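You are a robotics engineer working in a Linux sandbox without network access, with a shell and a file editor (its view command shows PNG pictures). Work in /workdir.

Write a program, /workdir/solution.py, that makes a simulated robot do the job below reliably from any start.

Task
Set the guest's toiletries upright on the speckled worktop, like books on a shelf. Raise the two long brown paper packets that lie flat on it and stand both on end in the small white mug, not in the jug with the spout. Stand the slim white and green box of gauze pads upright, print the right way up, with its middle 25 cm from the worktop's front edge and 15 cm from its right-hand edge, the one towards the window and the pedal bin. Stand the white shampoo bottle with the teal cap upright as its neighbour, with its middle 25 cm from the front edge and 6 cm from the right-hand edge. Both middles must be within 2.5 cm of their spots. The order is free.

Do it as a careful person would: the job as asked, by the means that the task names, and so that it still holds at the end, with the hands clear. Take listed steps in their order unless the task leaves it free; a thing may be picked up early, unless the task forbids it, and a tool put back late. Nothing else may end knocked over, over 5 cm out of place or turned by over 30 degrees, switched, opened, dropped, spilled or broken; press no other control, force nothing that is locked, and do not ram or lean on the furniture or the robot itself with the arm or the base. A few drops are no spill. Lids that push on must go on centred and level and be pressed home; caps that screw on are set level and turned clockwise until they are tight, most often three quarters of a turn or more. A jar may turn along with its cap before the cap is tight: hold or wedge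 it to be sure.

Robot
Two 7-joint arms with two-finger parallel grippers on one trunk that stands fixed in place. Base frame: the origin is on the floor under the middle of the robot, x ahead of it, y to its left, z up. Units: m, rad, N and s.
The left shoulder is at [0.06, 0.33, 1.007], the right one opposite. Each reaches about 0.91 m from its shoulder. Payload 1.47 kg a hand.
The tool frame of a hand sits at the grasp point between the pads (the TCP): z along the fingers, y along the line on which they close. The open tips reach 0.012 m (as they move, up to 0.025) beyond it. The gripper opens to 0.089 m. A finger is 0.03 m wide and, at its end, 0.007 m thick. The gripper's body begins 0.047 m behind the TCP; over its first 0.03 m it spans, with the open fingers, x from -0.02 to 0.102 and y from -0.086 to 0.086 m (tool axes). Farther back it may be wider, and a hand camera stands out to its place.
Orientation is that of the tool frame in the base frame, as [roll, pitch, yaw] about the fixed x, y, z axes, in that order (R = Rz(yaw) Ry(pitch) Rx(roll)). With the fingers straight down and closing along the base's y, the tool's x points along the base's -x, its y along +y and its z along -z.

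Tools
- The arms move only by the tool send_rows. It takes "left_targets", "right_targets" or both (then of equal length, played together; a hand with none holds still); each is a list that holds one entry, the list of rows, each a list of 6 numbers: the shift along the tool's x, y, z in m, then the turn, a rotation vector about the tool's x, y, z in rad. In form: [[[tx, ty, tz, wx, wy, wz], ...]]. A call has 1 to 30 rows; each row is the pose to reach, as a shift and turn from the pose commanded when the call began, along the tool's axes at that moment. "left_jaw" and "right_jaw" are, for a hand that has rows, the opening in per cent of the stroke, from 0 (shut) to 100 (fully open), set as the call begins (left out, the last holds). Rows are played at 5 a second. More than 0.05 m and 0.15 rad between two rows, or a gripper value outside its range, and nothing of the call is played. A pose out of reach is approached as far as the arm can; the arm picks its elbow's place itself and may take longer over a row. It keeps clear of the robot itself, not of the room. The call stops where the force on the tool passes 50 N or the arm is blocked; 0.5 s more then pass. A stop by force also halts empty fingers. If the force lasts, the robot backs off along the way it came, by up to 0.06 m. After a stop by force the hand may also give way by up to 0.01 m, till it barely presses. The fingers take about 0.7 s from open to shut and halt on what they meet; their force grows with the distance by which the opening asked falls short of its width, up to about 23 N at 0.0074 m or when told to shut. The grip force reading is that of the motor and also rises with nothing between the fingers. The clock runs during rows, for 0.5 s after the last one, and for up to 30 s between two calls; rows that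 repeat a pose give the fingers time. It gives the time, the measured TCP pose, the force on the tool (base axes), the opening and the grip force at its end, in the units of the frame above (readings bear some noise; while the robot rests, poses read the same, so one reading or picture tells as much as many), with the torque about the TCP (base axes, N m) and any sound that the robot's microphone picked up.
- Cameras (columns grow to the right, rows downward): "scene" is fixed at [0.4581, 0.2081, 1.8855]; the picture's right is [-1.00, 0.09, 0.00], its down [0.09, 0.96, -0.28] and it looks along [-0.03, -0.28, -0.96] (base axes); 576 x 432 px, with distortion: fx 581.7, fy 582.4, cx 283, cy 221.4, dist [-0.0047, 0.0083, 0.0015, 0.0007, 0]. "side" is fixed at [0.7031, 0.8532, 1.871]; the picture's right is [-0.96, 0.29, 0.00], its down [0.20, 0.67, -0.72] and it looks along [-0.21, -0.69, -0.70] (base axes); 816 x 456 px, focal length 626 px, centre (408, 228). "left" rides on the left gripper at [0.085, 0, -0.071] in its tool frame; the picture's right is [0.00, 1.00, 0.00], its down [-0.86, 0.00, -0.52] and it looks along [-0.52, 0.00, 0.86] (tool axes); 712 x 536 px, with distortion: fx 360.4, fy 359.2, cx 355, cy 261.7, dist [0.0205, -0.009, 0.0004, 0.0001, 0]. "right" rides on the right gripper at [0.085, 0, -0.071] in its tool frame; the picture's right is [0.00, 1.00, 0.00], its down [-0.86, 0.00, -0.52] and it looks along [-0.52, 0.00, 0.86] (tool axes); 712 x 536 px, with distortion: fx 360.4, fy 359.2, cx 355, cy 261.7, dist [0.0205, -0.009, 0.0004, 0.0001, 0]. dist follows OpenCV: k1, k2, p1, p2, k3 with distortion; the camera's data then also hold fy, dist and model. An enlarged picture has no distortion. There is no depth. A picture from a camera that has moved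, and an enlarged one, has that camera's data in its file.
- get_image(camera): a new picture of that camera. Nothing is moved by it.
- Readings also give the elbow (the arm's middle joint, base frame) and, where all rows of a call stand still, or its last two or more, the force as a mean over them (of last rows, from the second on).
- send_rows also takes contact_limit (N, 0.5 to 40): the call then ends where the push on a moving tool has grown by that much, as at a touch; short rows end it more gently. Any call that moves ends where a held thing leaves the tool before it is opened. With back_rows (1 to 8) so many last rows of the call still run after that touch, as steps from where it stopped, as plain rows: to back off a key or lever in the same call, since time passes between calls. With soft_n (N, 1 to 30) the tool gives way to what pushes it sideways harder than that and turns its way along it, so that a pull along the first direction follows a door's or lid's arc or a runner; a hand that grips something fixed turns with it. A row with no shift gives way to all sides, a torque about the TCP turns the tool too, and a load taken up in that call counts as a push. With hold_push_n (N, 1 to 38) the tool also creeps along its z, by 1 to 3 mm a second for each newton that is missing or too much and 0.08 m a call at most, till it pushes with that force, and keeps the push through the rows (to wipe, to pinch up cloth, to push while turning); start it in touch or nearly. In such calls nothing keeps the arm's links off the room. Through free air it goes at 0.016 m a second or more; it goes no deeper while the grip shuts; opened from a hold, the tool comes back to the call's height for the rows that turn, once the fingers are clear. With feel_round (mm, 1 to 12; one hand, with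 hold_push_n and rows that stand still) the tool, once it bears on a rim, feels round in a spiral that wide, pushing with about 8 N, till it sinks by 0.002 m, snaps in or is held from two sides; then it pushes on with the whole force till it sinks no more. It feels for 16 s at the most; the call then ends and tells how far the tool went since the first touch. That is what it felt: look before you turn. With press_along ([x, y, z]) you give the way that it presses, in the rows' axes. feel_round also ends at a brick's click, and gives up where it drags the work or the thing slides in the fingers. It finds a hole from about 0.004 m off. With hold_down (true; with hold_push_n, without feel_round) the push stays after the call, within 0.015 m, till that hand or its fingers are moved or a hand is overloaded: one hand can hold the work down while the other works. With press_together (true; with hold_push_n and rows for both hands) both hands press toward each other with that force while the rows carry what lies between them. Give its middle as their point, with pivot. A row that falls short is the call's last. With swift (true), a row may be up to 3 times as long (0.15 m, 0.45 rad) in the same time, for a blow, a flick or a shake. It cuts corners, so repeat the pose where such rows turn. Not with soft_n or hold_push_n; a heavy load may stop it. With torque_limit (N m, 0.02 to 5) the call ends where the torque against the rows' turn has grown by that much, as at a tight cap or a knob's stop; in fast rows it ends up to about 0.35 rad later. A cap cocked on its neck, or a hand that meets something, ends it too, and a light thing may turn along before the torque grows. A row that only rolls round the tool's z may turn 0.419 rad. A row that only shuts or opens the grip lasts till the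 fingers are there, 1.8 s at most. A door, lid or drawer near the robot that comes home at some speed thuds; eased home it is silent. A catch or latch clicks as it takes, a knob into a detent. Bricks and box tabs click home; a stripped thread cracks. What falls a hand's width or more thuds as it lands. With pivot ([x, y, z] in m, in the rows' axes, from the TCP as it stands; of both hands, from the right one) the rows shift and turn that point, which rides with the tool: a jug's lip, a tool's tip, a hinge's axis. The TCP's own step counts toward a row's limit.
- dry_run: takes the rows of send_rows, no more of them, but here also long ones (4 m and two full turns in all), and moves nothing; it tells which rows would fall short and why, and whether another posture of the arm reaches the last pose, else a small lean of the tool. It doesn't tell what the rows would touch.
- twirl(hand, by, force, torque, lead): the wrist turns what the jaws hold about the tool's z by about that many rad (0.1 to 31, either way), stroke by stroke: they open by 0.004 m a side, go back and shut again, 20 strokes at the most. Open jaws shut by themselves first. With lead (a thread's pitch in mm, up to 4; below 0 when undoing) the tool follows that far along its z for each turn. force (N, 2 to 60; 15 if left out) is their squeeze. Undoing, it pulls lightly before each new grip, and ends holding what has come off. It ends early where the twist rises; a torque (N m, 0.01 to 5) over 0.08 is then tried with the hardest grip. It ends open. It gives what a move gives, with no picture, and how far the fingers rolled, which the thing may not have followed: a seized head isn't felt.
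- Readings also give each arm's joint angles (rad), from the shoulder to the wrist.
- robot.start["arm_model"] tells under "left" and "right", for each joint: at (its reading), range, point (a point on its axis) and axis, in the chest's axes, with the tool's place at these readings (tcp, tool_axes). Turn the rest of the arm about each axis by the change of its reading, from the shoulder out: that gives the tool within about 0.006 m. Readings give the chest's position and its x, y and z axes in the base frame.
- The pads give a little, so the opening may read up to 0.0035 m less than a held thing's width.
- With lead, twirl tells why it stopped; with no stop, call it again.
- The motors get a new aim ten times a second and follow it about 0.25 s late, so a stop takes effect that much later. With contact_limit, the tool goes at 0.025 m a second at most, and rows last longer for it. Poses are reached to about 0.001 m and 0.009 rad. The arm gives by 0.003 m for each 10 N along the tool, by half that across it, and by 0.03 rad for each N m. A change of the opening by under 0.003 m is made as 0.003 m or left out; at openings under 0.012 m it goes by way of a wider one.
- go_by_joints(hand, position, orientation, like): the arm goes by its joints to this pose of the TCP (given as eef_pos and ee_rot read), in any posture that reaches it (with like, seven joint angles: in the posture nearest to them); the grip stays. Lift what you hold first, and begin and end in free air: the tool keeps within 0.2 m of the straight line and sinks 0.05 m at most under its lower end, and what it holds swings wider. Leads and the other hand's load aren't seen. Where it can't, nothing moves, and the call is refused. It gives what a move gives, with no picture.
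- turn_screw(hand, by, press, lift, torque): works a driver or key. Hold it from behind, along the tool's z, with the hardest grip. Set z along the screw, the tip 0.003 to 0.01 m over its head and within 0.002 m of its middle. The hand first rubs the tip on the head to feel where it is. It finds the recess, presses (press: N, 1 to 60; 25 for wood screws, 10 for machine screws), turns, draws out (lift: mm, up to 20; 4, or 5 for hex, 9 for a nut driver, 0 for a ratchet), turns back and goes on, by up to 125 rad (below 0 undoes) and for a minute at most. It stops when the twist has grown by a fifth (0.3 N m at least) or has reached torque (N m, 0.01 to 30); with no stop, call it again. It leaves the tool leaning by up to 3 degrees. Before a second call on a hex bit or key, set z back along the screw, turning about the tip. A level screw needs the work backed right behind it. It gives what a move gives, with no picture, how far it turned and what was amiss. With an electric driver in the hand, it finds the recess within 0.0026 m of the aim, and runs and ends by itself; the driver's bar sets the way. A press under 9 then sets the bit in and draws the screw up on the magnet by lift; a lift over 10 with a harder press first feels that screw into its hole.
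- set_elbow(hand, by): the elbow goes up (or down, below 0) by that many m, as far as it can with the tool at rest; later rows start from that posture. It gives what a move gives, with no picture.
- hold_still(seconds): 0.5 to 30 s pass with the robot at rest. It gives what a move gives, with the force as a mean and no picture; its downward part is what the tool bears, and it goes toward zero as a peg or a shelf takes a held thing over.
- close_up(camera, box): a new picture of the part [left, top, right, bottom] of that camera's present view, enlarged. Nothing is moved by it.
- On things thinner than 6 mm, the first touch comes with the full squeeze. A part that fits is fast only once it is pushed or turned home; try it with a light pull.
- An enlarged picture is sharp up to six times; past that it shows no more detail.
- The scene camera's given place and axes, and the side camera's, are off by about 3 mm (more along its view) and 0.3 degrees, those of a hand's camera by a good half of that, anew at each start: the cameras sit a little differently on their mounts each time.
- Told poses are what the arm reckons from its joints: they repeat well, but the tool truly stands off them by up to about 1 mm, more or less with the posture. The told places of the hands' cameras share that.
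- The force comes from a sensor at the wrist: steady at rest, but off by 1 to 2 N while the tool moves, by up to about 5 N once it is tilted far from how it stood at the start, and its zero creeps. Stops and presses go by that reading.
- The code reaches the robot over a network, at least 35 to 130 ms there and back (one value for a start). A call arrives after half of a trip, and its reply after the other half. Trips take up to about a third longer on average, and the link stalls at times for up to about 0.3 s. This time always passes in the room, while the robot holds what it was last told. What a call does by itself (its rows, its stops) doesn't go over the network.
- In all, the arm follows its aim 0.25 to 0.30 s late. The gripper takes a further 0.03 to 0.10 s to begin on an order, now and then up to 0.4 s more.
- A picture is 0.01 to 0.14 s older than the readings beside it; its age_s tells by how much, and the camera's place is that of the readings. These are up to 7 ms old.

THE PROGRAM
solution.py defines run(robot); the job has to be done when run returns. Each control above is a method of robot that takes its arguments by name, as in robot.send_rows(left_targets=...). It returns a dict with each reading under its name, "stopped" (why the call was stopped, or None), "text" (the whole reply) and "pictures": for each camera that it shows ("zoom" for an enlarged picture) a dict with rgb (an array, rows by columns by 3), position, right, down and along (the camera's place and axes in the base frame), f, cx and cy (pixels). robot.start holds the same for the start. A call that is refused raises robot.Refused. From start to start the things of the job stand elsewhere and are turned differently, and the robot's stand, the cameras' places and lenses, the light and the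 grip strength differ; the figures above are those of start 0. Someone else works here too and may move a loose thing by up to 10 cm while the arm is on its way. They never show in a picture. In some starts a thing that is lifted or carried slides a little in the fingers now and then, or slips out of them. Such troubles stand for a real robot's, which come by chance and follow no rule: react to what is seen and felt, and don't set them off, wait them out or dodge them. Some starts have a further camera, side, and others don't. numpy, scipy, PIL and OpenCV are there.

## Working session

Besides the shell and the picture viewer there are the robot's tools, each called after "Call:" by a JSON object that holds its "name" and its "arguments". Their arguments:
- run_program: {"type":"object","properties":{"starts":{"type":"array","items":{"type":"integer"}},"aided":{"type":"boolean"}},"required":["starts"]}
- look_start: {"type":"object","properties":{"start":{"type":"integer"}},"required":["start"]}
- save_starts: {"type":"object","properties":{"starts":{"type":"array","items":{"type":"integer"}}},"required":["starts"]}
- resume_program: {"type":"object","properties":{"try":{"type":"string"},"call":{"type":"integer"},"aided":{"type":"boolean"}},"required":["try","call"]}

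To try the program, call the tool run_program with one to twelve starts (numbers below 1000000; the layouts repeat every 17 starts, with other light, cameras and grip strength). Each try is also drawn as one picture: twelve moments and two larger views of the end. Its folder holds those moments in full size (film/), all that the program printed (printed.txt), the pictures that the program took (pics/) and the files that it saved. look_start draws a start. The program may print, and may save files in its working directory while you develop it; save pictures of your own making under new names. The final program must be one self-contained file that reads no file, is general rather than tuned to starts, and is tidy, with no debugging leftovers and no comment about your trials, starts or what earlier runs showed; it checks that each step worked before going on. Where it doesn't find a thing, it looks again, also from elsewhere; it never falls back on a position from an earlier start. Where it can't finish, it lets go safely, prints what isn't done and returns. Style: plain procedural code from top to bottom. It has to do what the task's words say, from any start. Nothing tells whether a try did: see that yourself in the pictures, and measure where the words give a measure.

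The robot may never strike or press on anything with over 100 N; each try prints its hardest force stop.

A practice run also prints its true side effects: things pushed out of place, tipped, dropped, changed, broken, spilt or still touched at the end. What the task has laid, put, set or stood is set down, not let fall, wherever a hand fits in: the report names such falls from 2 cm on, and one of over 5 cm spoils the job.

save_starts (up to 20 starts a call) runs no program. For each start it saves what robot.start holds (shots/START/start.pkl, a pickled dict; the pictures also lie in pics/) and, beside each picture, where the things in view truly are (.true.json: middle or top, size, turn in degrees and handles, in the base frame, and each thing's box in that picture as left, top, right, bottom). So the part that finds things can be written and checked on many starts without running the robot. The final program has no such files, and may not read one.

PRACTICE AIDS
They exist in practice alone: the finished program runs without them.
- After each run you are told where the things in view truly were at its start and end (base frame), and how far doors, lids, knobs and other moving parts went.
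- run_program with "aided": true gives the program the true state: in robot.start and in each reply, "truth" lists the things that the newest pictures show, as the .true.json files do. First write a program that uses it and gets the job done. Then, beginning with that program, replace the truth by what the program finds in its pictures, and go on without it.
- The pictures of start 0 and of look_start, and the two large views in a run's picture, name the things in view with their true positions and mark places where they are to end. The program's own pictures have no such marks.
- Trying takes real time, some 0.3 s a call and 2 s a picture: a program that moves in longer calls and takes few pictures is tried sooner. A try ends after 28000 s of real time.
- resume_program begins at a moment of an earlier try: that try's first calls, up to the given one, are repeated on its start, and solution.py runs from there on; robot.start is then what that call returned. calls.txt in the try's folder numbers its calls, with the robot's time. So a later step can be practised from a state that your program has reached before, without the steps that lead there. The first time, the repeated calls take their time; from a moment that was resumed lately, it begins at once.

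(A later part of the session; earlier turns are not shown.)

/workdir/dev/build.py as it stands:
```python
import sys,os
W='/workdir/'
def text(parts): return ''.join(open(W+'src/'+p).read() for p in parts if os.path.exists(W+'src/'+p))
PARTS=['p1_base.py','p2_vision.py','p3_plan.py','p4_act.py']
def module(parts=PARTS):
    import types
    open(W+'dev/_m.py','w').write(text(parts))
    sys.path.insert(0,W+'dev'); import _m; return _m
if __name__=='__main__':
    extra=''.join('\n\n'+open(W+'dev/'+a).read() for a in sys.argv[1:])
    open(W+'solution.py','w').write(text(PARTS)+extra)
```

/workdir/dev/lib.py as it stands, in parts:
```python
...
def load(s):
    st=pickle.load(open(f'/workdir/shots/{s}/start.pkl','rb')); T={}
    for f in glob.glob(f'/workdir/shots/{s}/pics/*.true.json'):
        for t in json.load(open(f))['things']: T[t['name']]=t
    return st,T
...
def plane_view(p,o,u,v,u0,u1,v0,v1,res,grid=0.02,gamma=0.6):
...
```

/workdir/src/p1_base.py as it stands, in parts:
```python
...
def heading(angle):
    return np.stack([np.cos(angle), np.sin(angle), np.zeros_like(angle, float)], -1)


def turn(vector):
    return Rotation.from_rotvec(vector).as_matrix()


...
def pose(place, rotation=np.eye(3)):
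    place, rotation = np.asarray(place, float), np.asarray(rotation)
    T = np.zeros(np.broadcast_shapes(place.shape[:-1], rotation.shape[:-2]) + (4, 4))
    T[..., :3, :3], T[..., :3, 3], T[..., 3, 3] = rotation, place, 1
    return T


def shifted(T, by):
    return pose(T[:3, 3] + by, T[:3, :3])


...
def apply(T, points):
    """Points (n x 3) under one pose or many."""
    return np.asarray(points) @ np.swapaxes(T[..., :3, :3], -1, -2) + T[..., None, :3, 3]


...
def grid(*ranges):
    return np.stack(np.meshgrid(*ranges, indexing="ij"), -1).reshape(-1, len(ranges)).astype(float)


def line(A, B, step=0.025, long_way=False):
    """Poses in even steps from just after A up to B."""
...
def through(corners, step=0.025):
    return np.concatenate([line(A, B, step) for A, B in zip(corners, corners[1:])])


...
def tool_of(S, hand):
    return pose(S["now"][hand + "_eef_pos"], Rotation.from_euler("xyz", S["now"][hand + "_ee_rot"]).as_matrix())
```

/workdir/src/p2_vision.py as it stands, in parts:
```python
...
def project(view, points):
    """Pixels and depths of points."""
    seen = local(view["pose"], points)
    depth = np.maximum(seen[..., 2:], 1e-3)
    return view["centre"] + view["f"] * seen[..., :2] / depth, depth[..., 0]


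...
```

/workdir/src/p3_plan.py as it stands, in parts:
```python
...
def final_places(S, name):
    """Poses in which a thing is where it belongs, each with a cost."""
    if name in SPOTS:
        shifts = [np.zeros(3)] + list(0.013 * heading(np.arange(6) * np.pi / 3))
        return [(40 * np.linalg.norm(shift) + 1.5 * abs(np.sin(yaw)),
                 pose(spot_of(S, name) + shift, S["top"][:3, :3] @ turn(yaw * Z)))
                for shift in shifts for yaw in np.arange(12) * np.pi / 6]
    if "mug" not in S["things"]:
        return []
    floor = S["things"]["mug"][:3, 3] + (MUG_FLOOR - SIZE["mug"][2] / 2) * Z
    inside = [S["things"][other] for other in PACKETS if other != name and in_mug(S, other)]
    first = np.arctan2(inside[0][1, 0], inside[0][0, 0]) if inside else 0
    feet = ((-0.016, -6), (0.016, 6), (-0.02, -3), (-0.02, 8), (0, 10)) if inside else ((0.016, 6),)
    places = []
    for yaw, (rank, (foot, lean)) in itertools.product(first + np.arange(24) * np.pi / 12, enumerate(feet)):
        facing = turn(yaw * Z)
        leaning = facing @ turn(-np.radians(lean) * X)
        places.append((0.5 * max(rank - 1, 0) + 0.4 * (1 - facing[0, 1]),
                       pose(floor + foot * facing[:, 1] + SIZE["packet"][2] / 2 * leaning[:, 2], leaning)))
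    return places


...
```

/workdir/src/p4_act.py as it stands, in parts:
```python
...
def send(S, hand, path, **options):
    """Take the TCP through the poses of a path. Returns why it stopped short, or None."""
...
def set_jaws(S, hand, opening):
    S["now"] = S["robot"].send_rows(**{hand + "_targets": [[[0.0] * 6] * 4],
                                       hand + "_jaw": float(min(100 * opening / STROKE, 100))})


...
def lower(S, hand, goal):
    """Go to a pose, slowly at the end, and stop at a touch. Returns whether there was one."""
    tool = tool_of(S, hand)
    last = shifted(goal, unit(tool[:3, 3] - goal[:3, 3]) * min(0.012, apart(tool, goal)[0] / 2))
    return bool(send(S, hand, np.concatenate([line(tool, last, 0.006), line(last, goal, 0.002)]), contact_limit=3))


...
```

View /workdir/runs/008_start31/film.png

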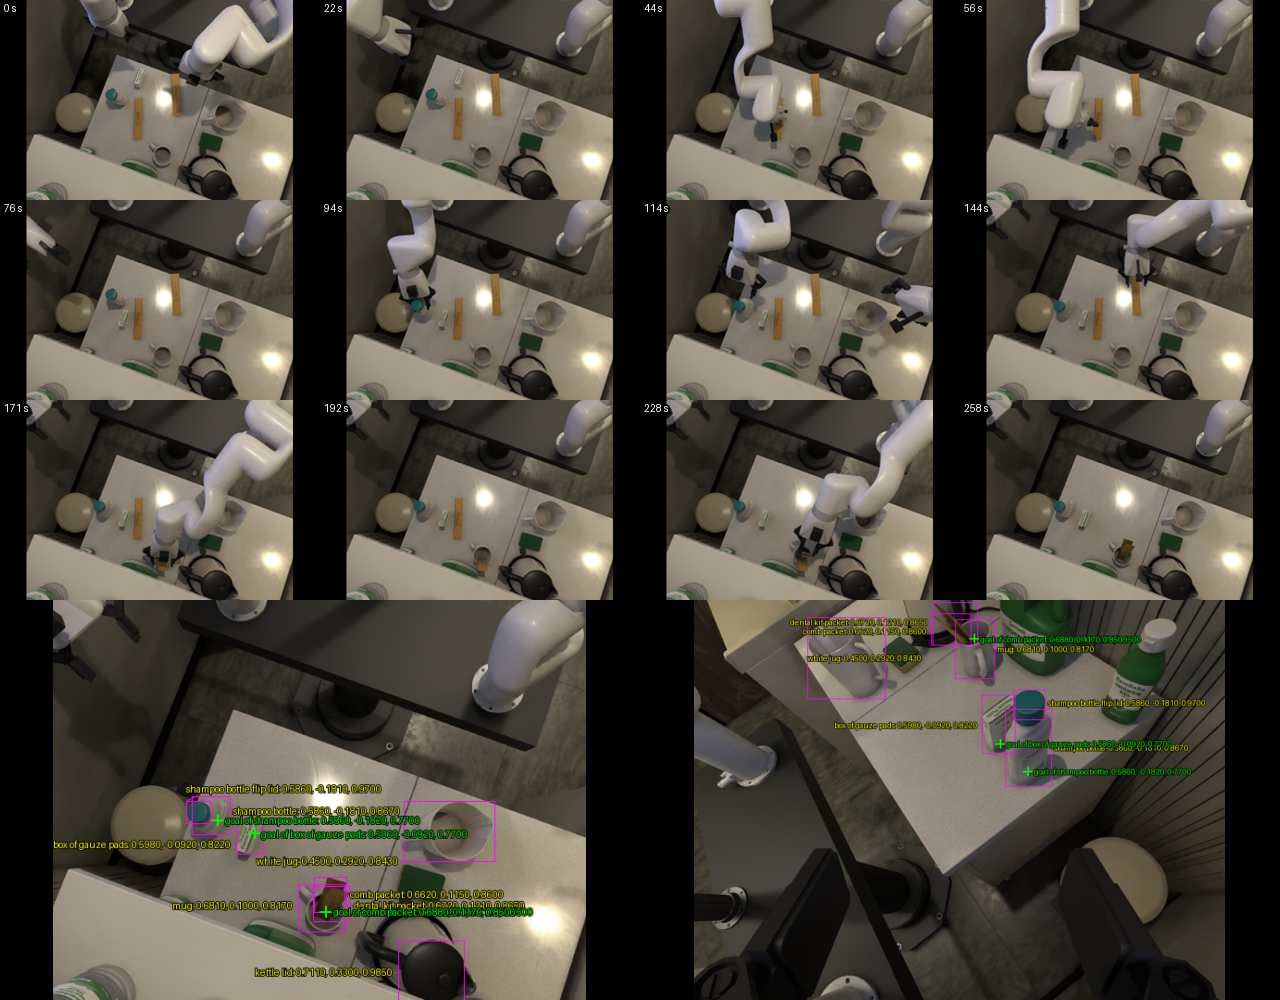

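```bash
cd /workdir/runs; grep -n -A3 'PLAN call 46' 008_start21/notes.txt | cut -c1-150; grep ' stop ' 008_start21/notes.txt | cut -c1-40; sed -n 66,76p 008_start21/calls.txt | cut -c1-200;  grep ' stop ' 008_start27/notes.txt | cut -c1-40 | head -2;  grep ' stop ' 008_start29/notes.txt | cut -c1-40
cd ../dev; cat > x1.py <<'E'
def run(robot):
    S={"robot": robot, "now": robot.start}
    hand='right'
    def tell(tag):
        out=robot.get_image(camera='scene')
        for t in out['truth']:
            if 'comb' in t['name']: print(tag,t['centre'],t['yaw'],t['tilt'],S['now'][hand+'_opening'],S['now'][hand+'_wrist_force'])
    tell('start')
    for o in (0.037,0.041,0.046,0.065):
        set_jaws(S,hand,o); tell(o)
    S['now']=robot.hold_still(seconds=3); tell('wait')
    T=tool_of(S,hand)
    for d in (0.02,0.07):
        send(S,hand,line(tool_of(S,hand),shifted(T,-d*T[:3,2]),0.015)); tell(d)
    S['now']=robot.hold_still(seconds=10); tell('wait')
E
python build.py x1.py
```

```text
7:PLAN call 46 packet 1:right az57/45->15/-39 spare=False 0s
8- take True 0.038 16.8 call 59
9-  held packet 1 truth-est [-0.     0.001  0.001] {'yaw': 147.0, 'tilt': 0}
10-  held packet 1 truth-est [-0.001  0.001  0.001] {'yaw': -75.0, 'tilt': 84}
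  stop 32 send_rows stopped in row 11 (r
  stop 68 send_rows stopped in row 25 (r
  stop 104 send_rows stopped in row 11 (
  stop 141 send_rows stopped in row 24 (
66 103.6 s close_up
67 104.9 s send_rows
68 111.9 s send_rows
69 113.8 s send_rows
70 116.3 s send_rows
71 118.0 s send_rows
72 120.4 s go_by_joints
73 122.7 s go_by_joints
74 122.8 s close_up
75 125.2 s go_by_joints
76 127.5 s go_by_joints
  stop 32 send_rows stopped in row 11 (r
  stop 69 send_rows stopped in row 24 (l
  stop 33 send_rows stopped in row 11 (r
  stop 68 send_rows stopped in row 11 (r
  stop 105 send_rows stopped in row 25 (
  stop 141 send_rows stopped in row 25 (
```

Call:
{"name": "resume_program", "arguments": {"try": "008_start21", "call": 68, "aided": true}}

```text
start 21: the program ran to its end; ended at 137 s after 17 calls; force stops 0; side effects: none; picture: runs/009_start21/film.png
truly, at the start (base frame, m): dental kit packet middle [0.46, 0.16, 0.776], turned -90.0 degrees; mug middle [0.674, 0.027, 0.817], turned -170.0 degrees; comb packet middle [0.515, -0.148, 0.774], turned 147.0 degrees; shampoo bottle middle [0.387, -0.184, 0.867], turned -90.0 degrees; wash cupboard worktop top [0.609, -0.012, 0.77], turned -90.0 degrees; box of gauze pads middle [0.438, -0.031, 0.822], turned 0.0 degrees; shampoo bottle flip lid middle [0.387, -0.184, 0.97], turned to -0.0 degrees (shut 0.0, open 150.0); white jug middle [0.45, 0.292, 0.843], turned -60.0 degrees; kettle lid middle [0.711, 0.329, 0.985], turned to -0.0 degrees (shut 0.0, open 82.0); kettle switch middle [0.613, 0.277, 0.808], turned to 0.0 degrees (shut 0.0, open 14.0); sponge middle [0.565, 0.3, 0.786]; lid middle [0.8, 0.05, 1.036], turned -90.0 degrees; shower gel bottle flip lid middle [0.8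, -0.2, 0.95], turned to -0.0 degrees (shut 0.0, open 150.0)
truly, at the end (base frame, m): dental kit packet middle [0.46, 0.16, 0.776], turned -90.0 degrees; mug middle [0.674, 0.027, 0.817], turned -170.0 degrees; comb packet middle [0.719, 0.033, 0.863], turned -80.0 degrees; shampoo bottle middle [0.586, -0.18, 0.867], turned 179.0 degrees; wash cupboard worktop top [0.609, -0.012, 0.77], turned -90.0 degrees; box of gauze pads middle [0.438, -0.031, 0.822], turned 0.0 degrees; lid middle [0.8, 0.05, 1.036], turned -90.0 degrees; laundry detergent middle [0.8, 0.05, 0.911], turned -90.0 degrees; shampoo bottle flip lid middle [0.586, -0.18, 0.97], turned to -0.0 degrees (shut 0.0, open 150.0); shower gel bottle flip lid middle [0.8, -0.2, 0.95], turned to -0.0 degrees (shut 0.0, open 150.0); kettle plug middle [0.876, 0.21, 0.94], turned -90.0 degrees; shower gel bottle middle [0.8, -0.2, 0.858], turned -80.0 degrees; kettle switch middle [0.613, 0.277, 0.808], turned to 0.0 degrees (shut 0.0, open 14.0); kettle lid middle [0.711, 0.329, 0.985], turned to -0.0 degrees (shut 0.0, open 82.0); kettle middle [0.71, 0.301, 0.884], turned -90.0 degrees; kettle cord middle [0.846, 0.229, 0.813]
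truly, parts that move: shampoo bottle flip lid turns from 0 (shut) to 150 (open) degrees: -0 at the start, -0 to -0 on the way, -0 at the end; kettle lid turns from 0 (shut) to 82 (open) degrees: -0 at the start, -0 to -0 on the way, -0 at the end; kettle switch turns from 0 (shut) to 14 (open) degrees: 0 at the start, 0 to 0 on the way, 0 at the end; shower gel bottle flip lid turns from 0 (shut) to 150 (open) degrees: -0 at the start, -0 to -0 on the way, -0 at the end; wash cupboard drawer slides from 0 (shut) to 415 (open) mm: 0 at the start, 0 to 0 on the way, 0 at the end
start [0.718, 0.038, 0.872] -74.0 84 0.038 [0.4, 0.1, 1.0]
0.037 [0.719, 0.033, 0.863] -80.0 65 0.0373 [0.1, 0.0, 0.2]
0.041 [0.719, 0.033, 0.863] -80.0 65 0.0413 [0.0, 0.0, 0.3]
0.046 [0.719, 0.033, 0.863] -80.0 65 0.0465 [0.1, 0.1, 0.3]
0.065 [0.719, 0.033, 0.863] -80.0 65 0.0653 [0.1, 0.0, 0.3]
wait [0.719, 0.033, 0.863] -80.0 65 0.0653 [0.0, -0.1, 0.3]
0.02 [0.719, 0.033, 0.863] -80.0 65 0.0653 [0.2, 0.2, 0.4]
0.07 [0.719, 0.033, 0.863] -80.0 65 0.0653 [0.3, -0.2, 0.4]
wait [0.719, 0.033, 0.863] -80.0 65 0.0653 [0.1, -0.2, 0.3]
```

```bash
cd /workdir/dev; cat > x1.py <<'E'
def run(robot):
    S={"robot": robot, "now": robot.start}
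    hand='right'; out_lines=[]
    def truth():
        out=robot.get_image(camera='scene'); D={}
        for t in out['truth']:
            if t['centre'][2]>0.7 if 'centre' in t else False: D[t['name']]=t
        m=D['mug']; axis=np.array(m['centre'])-0.019*heading(np.radians(m['yaw']))
        t=D['comb packet']; c=np.array(t['centre']); az=(t['yaw']+90-15+90)%180-90+15
        d=heading(np.radians(float(az))); lean=abs(90-t['tilt'])*np.sign((c-axis)@d)
        R=turn(np.radians(az-90)*Z)@turn(-np.radians(lean)*X)
        return pose(c,R),axis,lean,az
    T,axis,lean,az=truth(); on=np.linalg.inv(T)@tool_of(S,hand); print(on[:3,3].round(4))
    on[0,3]=0
    variants=[(0.016,6,0),(0.016,6,0.001),(0.010,12,0),(0.021,4,0),(0.016,8.5,0),(0.016,6,0.0025)]
    res={v:[] for v in variants}; dice=np.random.default_rng(1)
    for k in range(30):
        v=variants[k%len(variants)]
        F=turn(np.radians(15-90)*Z); L=F@turn(-np.radians(v[1])*X)
        floor=np.r_[axis[:2]+dice.normal(size=2)*0.001,0.777]
        place=pose(floor+v[0]*F[:,1]+0.095*L[:,2],L)@on
        send(S,hand,through([tool_of(S,hand),shifted(tool_of(S,hand),0.006*Z),shifted(place,0.015*Z)],0.01))
        lower(S,hand,shifted(place,-0.008*Z)); dz=tool_of(S,hand)[2,3]-place[2,3]; F0=S['now'][hand+'_wrist_force']
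        if v[2]: send(S,hand,line(tool_of(S,hand),shifted(tool_of(S,hand),v[2]*Z)))
        set_jaws(S,hand,0.065)
        T,axis,lean,az=truth(); res[v].append((int(lean),round(dz*1000,1)))
        if abs(lean)>40 or T[2,3]<0.84: break
        g=T@on
        send(S,hand,through([tool_of(S,hand),shifted(g,-0.02*g[:3,2]),shifted(g,0.002*g[:3,2])],0.01))
        set_jaws(S,hand,0.0337)
        if S['now'][hand+'_opening']<0.0355: print('missed'); break
    for v in variants: print(v,[(a,float(b)) for a,b in res[v]])
E
python build.py x1.py
```

```text
(no output)
```

Call:
{"name": "resume_program", "arguments": {"try": "008_start21", "call": 68, "aided": true}}

```text
start 21: the program ran to its end; ended at 406 s after 191 calls; force stops 0; side effects: comb pack is still touched; picture: runs/010_start21/film.png
truly, at the start (base frame, m): dental kit packet middle [0.46, 0.16, 0.776], turned -90.0 degrees; mug middle [0.674, 0.027, 0.817], turned -170.0 degrees; comb packet middle [0.515, -0.148, 0.774], turned 147.0 degrees; shampoo bottle middle [0.387, -0.184, 0.867], turned -90.0 degrees; wash cupboard worktop top [0.609, -0.012, 0.77], turned -90.0 degrees; box of gauze pads middle [0.438, -0.031, 0.822], turned 0.0 degrees; shampoo bottle flip lid middle [0.387, -0.184, 0.97], turned to -0.0 degrees (shut 0.0, open 150.0); white jug middle [0.45, 0.292, 0.843], turned -60.0 degrees; kettle lid middle [0.711, 0.329, 0.985], turned to -0.0 degrees (shut 0.0, open 82.0); kettle switch middle [0.613, 0.277, 0.808], turned to 0.0 degrees (shut 0.0, open 14.0); sponge middle [0.565, 0.3, 0.786]; lid middle [0.8, 0.05, 1.036], turned -90.0 degrees; shower gel bottle flip lid middle [0.8, -0.2, 0.95], turned to -0.0 degrees (shut 0.0, open 150.0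)
truly, at the end (base frame, m): dental kit packet middle [0.46, 0.16, 0.776], turned -90.0 degrees; mug middle [0.677, 0.027, 0.817], turned -170.0 degrees; comb packet middle [0.721, 0.037, 0.865], turned -76.0 degrees; shampoo bottle middle [0.586, -0.18, 0.867], turned 179.0 degrees; wash cupboard worktop top [0.609, -0.012, 0.77], turned -90.0 degrees; box of gauze pads middle [0.438, -0.031, 0.822], turned 0.0 degrees; laundry detergent middle [0.8, 0.05, 0.911], turned -90.0 degrees; lid middle [0.8, 0.05, 1.036], turned -90.0 degrees; kettle plug middle [0.876, 0.21, 0.94], turned -90.0 degrees; shower gel bottle flip lid middle [0.8, -0.2, 0.95], turned to -0.0 degrees (shut 0.0, open 150.0); kettle cord middle [0.846, 0.229, 0.813]; shower gel bottle middle [0.8, -0.2, 0.858], turned -80.0 degrees; shampoo bottle flip lid middle [0.586, -0.18, 0.97], turned to -0.0 degrees (shut 0.0, open 150.0); kettle middle [0.71, 0.301, 0.884], turned -90.0 degrees; kettle switch middle [0.613, 0.277, 0.808], turned to 0.0 degrees (shut 0.0, open 14.0); kettle lid middle [0.711, 0.329, 0.985], turned to -0.0 degrees (shut 0.0, open 82.0)
truly, parts that move: shampoo bottle flip lid turns from 0 (shut) to 150 (open) degrees: -0 at the start, -0 to -0 on the way, -0 at the end; kettle lid turns from 0 (shut) to 82 (open) degrees: -0 at the start, -0 to -0 on the way, -0 at the end; kettle switch turns from 0 (shut) to 14 (open) degrees: 0 at the start, 0 to 0 on the way, 0 at the end; shower gel bottle flip lid turns from 0 (shut) to 150 (open) degrees: -0 at the start, -0 to -0 on the way, -0 at the end
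[ 0.0004 -0.0238  0.0486]
(0.016, 6, 0) [(28, 0.3), (25, -2.0), (25, -1.9), (7, -0.5), (28, -1.2)]
(0.016, 6, 0.001) [(9, -1.0), (11, -2.1), (9, -2.3), (8, -2.5), (26, -1.1)]
(0.01, 12, 0) [(13, -2.4), (13, -2.2), (14, -1.5), (22, -2.2), (13, -2.1)]
(0.021, 4, 0) [(8, -0.6), (9, -2.3), (5, -2.1), (5, -1.2), (6, -0.6)]
(0.016, 8.5, 0) [(10, -1.8), (11, -1.3), (28, -2.7), (9, -1.2), (9, -2.1)]
(0.016, 6, 0.0025) [(7, -1.1), (24, -2.0), (9, -0.8), (9, -1.6), (23, -1.7)]
```

```bash
cd /workdir/dev; sed -i 's/variants=\[.*/variants=[(-0.02,-4,0),(-0.02,-5,0.001),(-0.016,-8,0.001),(0.021,4,0.001),(0.019,6,0.001),(-0.018,-7,0)]/; s/for k in range(30)/for k in range(42)/' x1.py; python build.py x1.py
```

```text
(no output)
```

Call:
{"name": "resume_program", "arguments": {"try": "008_start21", "call": 68, "aided": true}}

```text
start 21: the program ran to its end; ended at 554 s after 281 calls; force stops 0; side effects: comb pack is still touched; picture: runs/011_start21/film.png
truly, at the start (base frame, m): dental kit packet middle [0.46, 0.16, 0.776], turned -90.0 degrees; mug middle [0.674, 0.027, 0.817], turned -170.0 degrees; comb packet middle [0.515, -0.148, 0.774], turned 147.0 degrees; shampoo bottle middle [0.387, -0.184, 0.867], turned -90.0 degrees; wash cupboard worktop top [0.609, -0.012, 0.77], turned -90.0 degrees; box of gauze pads middle [0.438, -0.031, 0.822], turned 0.0 degrees; shampoo bottle flip lid middle [0.387, -0.184, 0.97], turned to -0.0 degrees (shut 0.0, open 150.0); white jug middle [0.45, 0.292, 0.843], turned -60.0 degrees; kettle lid middle [0.711, 0.329, 0.985], turned to -0.0 degrees (shut 0.0, open 82.0); kettle switch middle [0.613, 0.277, 0.808], turned to 0.0 degrees (shut 0.0, open 14.0); sponge middle [0.565, 0.3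, 0.786]; lid middle [0.8, 0.05, 1.036], turned -90.0 degrees; shower gel bottle flip lid middle [0.8, -0.2, 0.95], turned to -0.0 degrees (shut 0.0, open 150.0)
truly, at the end (base frame, m): dental kit packet middle [0.46, 0.16, 0.776], turned -90.0 degrees; mug middle [0.675, 0.026, 0.817], turned -175.0 degrees; comb packet middle [0.664, 0.019, 0.871], turned -72.0 degrees; shampoo bottle middle [0.586, -0.18, 0.867], turned 179.0 degrees; wash cupboard worktop top [0.609, -0.012, 0.77], turned -90.0 degrees; box of gauze pads middle [0.438, -0.031, 0.822], turned 0.0 degrees; laundry detergent middle [0.8, 0.05, 0.911], turned -90.0 degrees; shampoo bottle flip lid middle [0.586, -0.18, 0.97], turned to -0.0 degrees (shut 0.0, open 150.0); lid middle [0.8, 0.05, 1.036], turned -90.0 degrees; shower gel bottle flip lid middle [0.8, -0.2, 0.95], turned to -0.0 degrees (shut 0.0, open 150.0); shower gel bottle middle [0.8, -0.2, 0.858], turned -80.0 degrees; kettle switch middle [0.613, 0.277, 0.808], turned to 0.0 degrees (shut 0.0, open 14.0); wash cupboard drawer middle [0.545, -0.012, 0.641], slid to 0.0 (shut 0.0, open 0.415); kettle plug middle [0.876, 0.21, 0.94], turned -90.0 degrees; kettle middle [0.71, 0.301, 0.884], turned -90.0 degrees; kettle cord middle [0.846, 0.229, 0.813]
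truly, parts that move: shampoo bottle flip lid turns from 0 (shut) to 150 (open) degrees: -0 at the start, -0 to -0 on the way, -0 at the end; kettle lid turns from 0 (shut) to 82 (open) degrees: -0 at the start, -0 to -0 on the way, -0 at the end; kettle switch turns from 0 (shut) to 14 (open) degrees: 0 at the start, 0 to 0 on the way, 0 at the end; shower gel bottle flip lid turns from 0 (shut) to 150 (open) degrees: -0 at the start, -0 to -0 on the way, -0 at the end; wash cupboard drawer slides from 0 (shut) to 415 (open) mm: 0 at the start, 0 to 0 on the way, 0 at the end
[ 0.0004 -0.0238  0.0486]
(-0.02, -4, 0) [(-32, 0.4), (-5, -1.5), (-4, -1.7), (-6, -0.8), (-6, -1.0), (-33, -2.4), (-5, -0.4)]
(-0.02, -5, 0.001) [(-5, -1.2), (-5, -0.6), (-6, -1.6), (-5, -2.1), (-5, -2.2), (-5, -1.6), (-7, -0.9)]
(-0.016, -8, 0.001) [(-8, -1.1), (-9, -1.1), (-9, -1.8), (-9, -0.8), (-8, -0.9), (-10, -0.9), (-11, -1.8)]
(0.021, 4, 0.001) [(8, -1.4), (7, -1.4), (5, -1.8), (8, -1.3), (8, -1.7), (8, -2.6), (8, -2.1)]
(0.019, 6, 0.001) [(6, -2.3), (7, -1.5), (7, -1.3), (7, -1.3), (5, -1.7), (9, -1.8), (7, -2.0)]
(-0.018, -7, 0) [(-8, -1.9), (-8, -1.5), (-9, -2.2), (-10, -1.9), (-8, -0.8), (-9, -1.0), (-8, -2.0)]
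```

```bash
cd /workdir; python - <<'E'
s=open('/workdir/src/p3_plan.py').read()
s=s.replace("((-0.016, -6), (0.016, 6), (-0.02, -3), (-0.02, 8), (0, 10)) if inside else ((0.016, 6),)","((-0.018, -7), (0.019, 6), (-0.021, -3), (-0.02, 8), (0, 10)) if inside else ((0.019, 6),)")
open('/workdir/src/p3_plan.py','w').write(s)
E
cd dev; cat > logs.py <<'E'
from lib import *
def read(path):
    D=pickle.load(open(path if path.endswith('.pkl') else f'/workdir/runs/{path}/log.pkl','rb'))
    return D
def views_of(e):
    return [{**v,'rgb':cv2.imdecode(v['rgb'],cv2.IMREAD_COLOR)} for v in e['views']]
def sheet(ims,cols,w=400,name='v.png',gamma=0.8):
    ims=[cv2.resize(i,(w,w*3//4),interpolation=cv2.INTER_AREA) for i in ims]
    ims=[i if i.ndim==3 else np.dstack([i]*3) for i in ims]
    while len(ims)%cols: ims.append(np.zeros_like(ims[0]))
    im=np.vstack([np.hstack(ims[i:i+cols]) for i in range(0,len(ims),cols)])
    cv2.imwrite(name,(255*(im[:,:,::-1]/255.)**gamma).astype('uint8'))
E
python - <<'E'
from logs import *
L=read('008_start26')['log']
print([(len(e['views']),e['held'] and e['held'][0]) for e in L])
ims=[v['rgb'] for v in views_of(L[0])]
print([(v['rgb'].shape,round(v['f'])) for v in views_of(L[0])])
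w=lambda i,h:[v['rgb'] for v in views_of(L[i]) if v['hand']==h][0]
ims+=[w(1,'left'),w(2,'left'),w(3,'left'),w(4,'left'),w(7,'right'),w(8,'right'),w(9,'right'),w(11,'right'),w(13,'right'),w(15,'right'),w(17,'right'),w(17,'left')]
sheet(ims,4)
E
```

```text
[(4, None), (2, None), (2, None), (2, None), (2, 'box'), (2, 'box'), (4, None), (2, None), (2, None), (2, None), (2, 'bottle'), (2, 'bottle'), (4, None), (2, None), (2, None), (2, None), (2, 'packet 1'), (2, 'packet 1'), (4, None), (2, None), (2, None), (2, None), (3, None), (2, None), (2, None), (2, None), (2, 'packet 2'), (2, 'packet 2'), (4, None)]
[((539, 712, 3), 519), ((539, 712, 3), 488), ((539, 712, 3), 564), ((539, 712, 3), 477)]
```

View /workdir/dev/v.png

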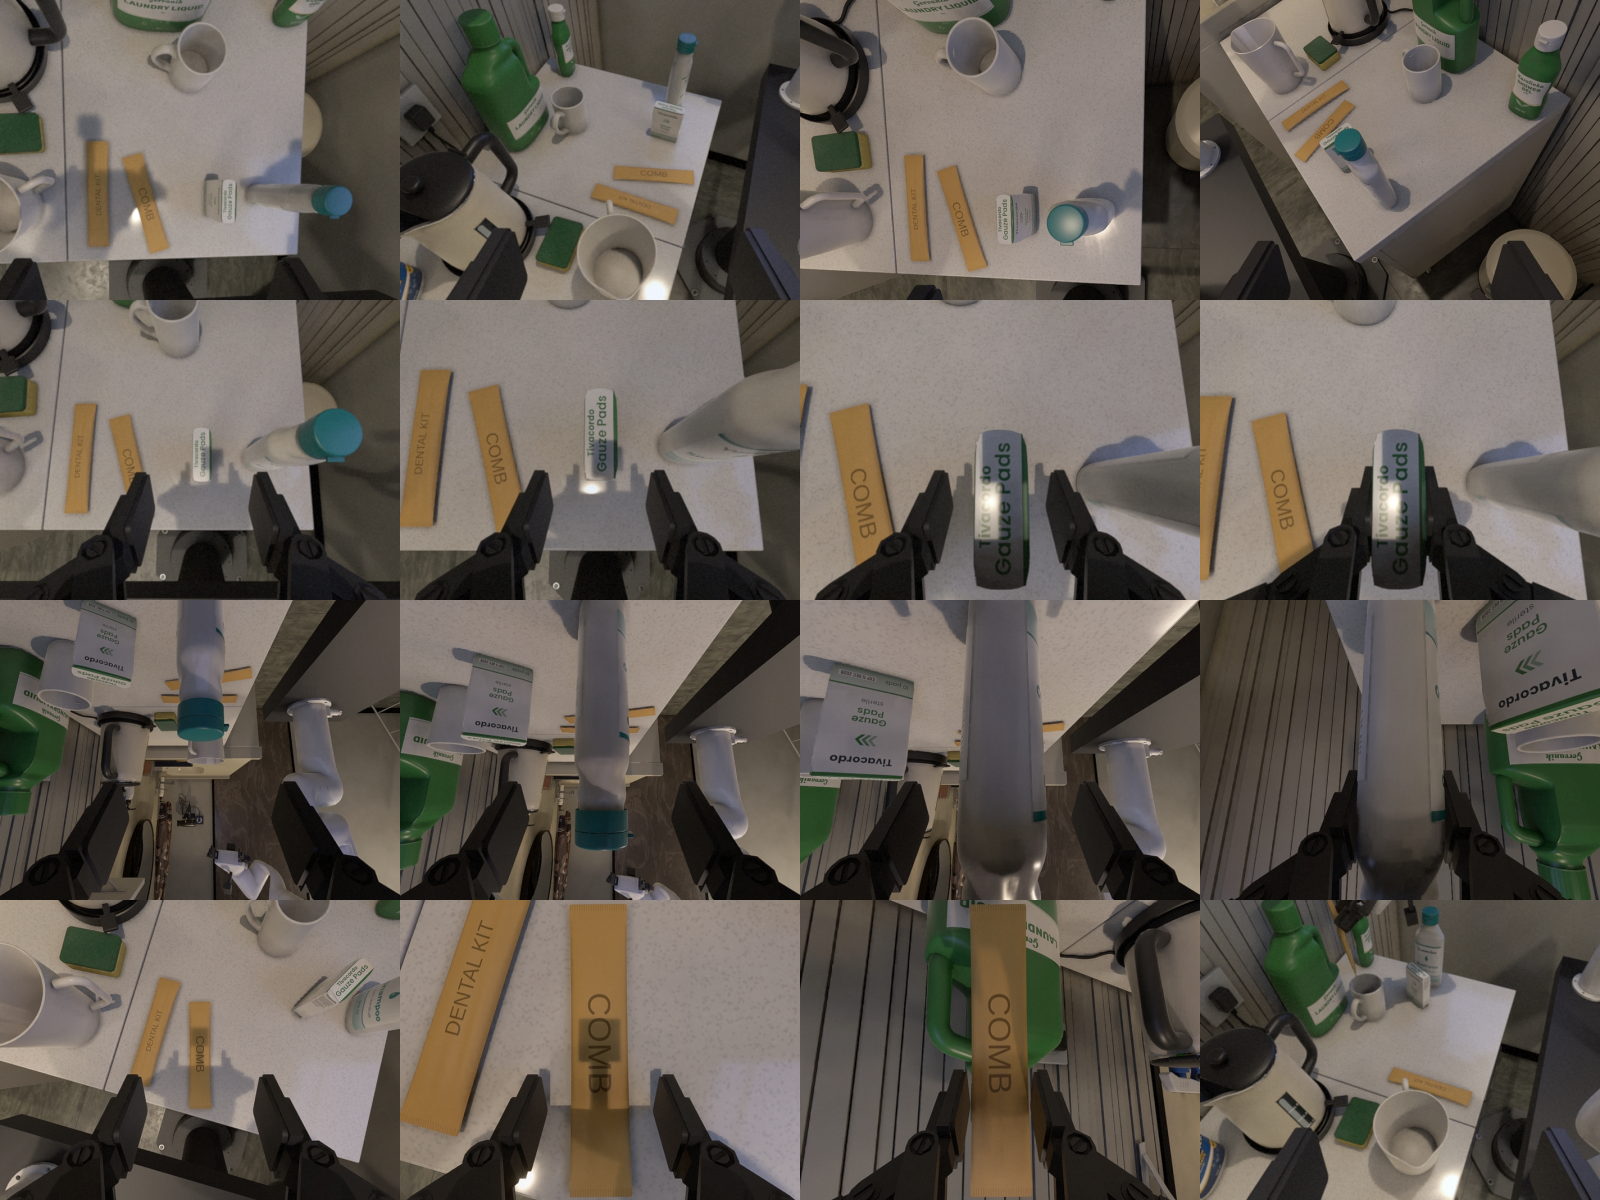

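```bash
cd /workdir/dev; cat > c1.py <<'E'
import build; M=build.module()
from logs import *
import glob
np.set_printoptions(precision=2,suppress=True,linewidth=200)
def samp(v,P,img):
    px,d=M.project(v,P); ok=(px>2).all(1)&(px<v['size']-3).all(1); px=px[ok].round().astype(int); return img[px[:,1],px[:,0]]
for r in sorted(glob.glob('../runs/00[78]_*')):
    L=read(r+'/log.pkl')['log']; e=L[0]; th=e['after']; out=r[-8:]
    for v in views_of(e)[::2]:
        img=cv2.GaussianBlur(v['rgb'].astype(np.float32),(0,0),0.8)+3
        W=samp(v,M.apply(e['top'],M.grid(np.linspace(0.03,0.38,20),np.linspace(0.03,0.43,20),[0])),img); w=np.median(W,0)
        lg=np.log(img/w); F=np.dstack([lg[...,0]-lg[...,2],lg[...,1]-(lg[...,0]+lg[...,2])/2,lg.mean(2)])
        out+=f'\n   w{w.round()} top a{np.percentile(np.log(W[:,0]/W[:,2]*w[2]/w[0]),[3,97])}'
        P=samp(v,M.apply(th['packet 2'],M.grid([-0.012,0.012],[-0.004],np.linspace(-0.08,0.08,20))),F); out+=f' pk{np.median(P,0)}'
        P=samp(v,M.apply(th['bottle'],M.grid([-0.01,0,0.01],[-0.01,0,0.01],[0.102])),F); out+=f' cap{np.median(P,0)}'
        P=samp(v,M.apply(th['box'],M.grid(np.linspace(-0.03,0.03,30),np.linspace(-0.012,0.012,12),[0.0525])),F); out+=f' boxtop mean{P.mean(0)} b95 {np.percentile(P[:,1],95):.2f}'
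        P=samp(v,M.apply(e['top'],M.grid(np.linspace(0.2,0.26,30),np.linspace(0.02,0.06,30),[0])),F); out+=f' sd{P.std(0)}'
    print(out)
E
python c1.py
```

```text
7_start0
   w[141. 133. 121.] top a[-0.14  0.81] pk[ 0.78  0.14 -0.34] cap[nan nan nan] boxtop mean[-0.15  0.01  0.09] b95 0.09 sd[0.01 0.   0.02]
   w[120. 110.  97.] top a[-0.23  0.85] pk[ 0.84  0.17 -0.35] cap[-1.42  0.52 -1.16] boxtop mean[-0.04  0.04  0.13] b95 0.16 sd[0.01 0.   0.04]
7_start5
   w[149. 132. 116.] top a[-0.25  0.82] pk[ 0.77  0.17 -0.29] cap[nan nan nan] boxtop mean[-0.06  0.04  0.04] b95 0.12 sd[0.01 0.   0.01]
   w[144. 128. 110.] top a[-0.26  0.81] pk[ 0.39  0.07 -0.17] cap[-0.71  0.26 -0.47] boxtop mean[ 0.15  0.06 -0.03] b95 0.18 sd[0.03 0.01 0.06]
_start18
   w[149. 138. 125.] top a[-0.21  0.8 ] pk[ 0.8   0.17 -0.45] cap[-0.86  0.2  -0.39] boxtop mean[-0.05  0.04  0.03] b95 0.18 sd[0.04 0.01 0.03]
   w[146. 134. 120.] top a[-0.25  0.84] pk[ 0.82  0.16 -0.37] cap[-0.88  0.34 -0.83] boxtop mean[-0.04  0.05  0.02] b95 0.26 sd[0.01 0.   0.03]
_start20
   w[152. 142. 131.] top a[-0.14  0.76] pk[ 0.81  0.16 -0.69] cap[-0.91  0.12 -0.67] boxtop mean[-0.01  0.04  0.02] b95 0.18 sd[0.01 0.   0.02]
   w[128. 117. 107.] top a[-0.2   0.86] pk[ 0.9   0.19 -0.4 ] cap[-0.37  0.16 -0.3 ] boxtop mean[-0.02  0.1  -0.12] b95 0.43 sd[0.01 0.01 0.02]
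_start21
   w[156. 142. 130.] top a[-0.09  0.77] pk[ 0.8   0.16 -0.43] cap[-0.84  0.27 -0.53] boxtop mean[-0.03  0.03  0.01] b95 0.11 sd[0.01 0.   0.01]
   w[154. 143. 133.] top a[-0.15  0.82] pk[ 0.87  0.18 -0.38] cap[-1.38  0.53 -1.13] boxtop mean[-0.03  0.06 -0.03] b95 0.24 sd[0.01 0.   0.02]
_start26
   w[138. 128. 122.] top a[-0.18  0.77] pk[ 0.75  0.15 -0.66] cap[-0.92  0.12 -0.61] boxtop mean[-0.04  0.03  0.03] b95 0.12 sd[0.1  0.01 0.12]
   w[131. 117. 109.] top a[-0.33  0.83] pk[ 0.87  0.18 -0.37] cap[-0.37  0.15 -0.25] boxtop mean[-0.02  0.08 -0.05] b95 0.30 sd[0.01 0.   0.02]
_start27
   w[146. 130. 114.] top a[-0.11  0.83] pk[ 0.82  0.17 -0.4 ] cap[-0.72  0.13 -0.66] boxtop mean[-0.03  0.06 -0.04] b95 0.27 sd[0.39 0.08 0.17]
   w[156. 143. 129.] top a[-0.15  0.8 ] pk[ 0.84  0.17 -0.37] cap[-0.81  0.31 -0.59] boxtop mean[-0.04  0.06 -0.03] b95 0.31 sd[0.39 0.08 0.17]
_start28
   w[127. 114.  98.] top a[-0.18  0.83] pk[ 0.86  0.18 -0.49] cap[-1.16  0.46 -0.71] boxtop mean[-0.15  0.02  0.05] b95 0.12 sd[0.03 0.01 0.03]
   w[123. 116. 105.] top a[-0.28  0.87] pk[ 0.51  0.1  -0.26] cap[nan nan nan] boxtop mean[-0.08  0.03  0.08] b95 0.10 sd[0.01 0.   0.02]
_start29
   w[147. 144. 129.] top a[-0.12  0.84] pk[ 0.84  0.17 -0.4 ] cap[-0.92  0.29 -0.52] boxtop mean[-0.02  0.03  0.02] b95 0.12 sd[0.03 0.   0.06]
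   w[166. 152. 132.] top a[-0.2   0.83] pk[ 0.78  0.16 -0.34] cap[-0.83  0.35 -0.61] boxtop mean[-0.02  0.06  0.  ] b95 0.23 sd[0.42 0.19 0.31]
_start31
   w[151. 136. 122.] top a[-0.13  0.8 ] pk[ 0.78  0.16 -0.27] cap[-1.04  0.38 -0.64] boxtop mean[-0.14  0.03  0.06] b95 0.19 sd[0.07 0.02 0.14]
   w[120. 111.  98.] top a[-0.27  0.87] pk[ 0.81  0.17 -0.32] cap[-1.09  0.46 -0.76] boxtop mean[-0.05  0.04  0.18] b95 0.15 sd[0.08 0.02 0.15]
numpy/_core/fromnumeric.py:3860: RuntimeWarning: Mean of empty slice.
  return _methods._mean(a, axis=axis, dtype=dtype,
numpy/_core/_methods.py:136: RuntimeWarning: invalid value encountered in divide
  ret = um.true_divide(
```

```bash
cd /workdir/dev; python - <<'E'
from lib import *
L=pickle.load(open('../runs/005_start10/log.pkl','rb'))
D={n:p for n,p,r in L}
st,T=load(10)
ims=[]
m=np.array(T['mug']['centre']); a=np.radians(T['mug']['yaw']); h=np.array([np.cos(a),np.sin(a),0]); m=m-0.019*h; m[2]=0.77
for k in('mug','t_front_full'): ims.append(plane_view(D[k],m,h,[0,0,1],-0.06,0.11,-0.02,0.17,0.0005))
j=np.array(T['white jug']['centre']); a=np.radians(-60); h=np.array([np.cos(a),np.sin(a),0]); j=j-0.016*h; j[2]=0.77
for k in('t_front_full','b_front_full'): ims.append(plane_view(D[k],j,h,[0,0,1],-0.08,0.12,-0.02,0.17,0.0005))
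H=min(i.shape[0] for i in ims)
cv2.imwrite('v.png',np.hstack([i[:H] for i in ims]))
E
```

```text
(no output)
```

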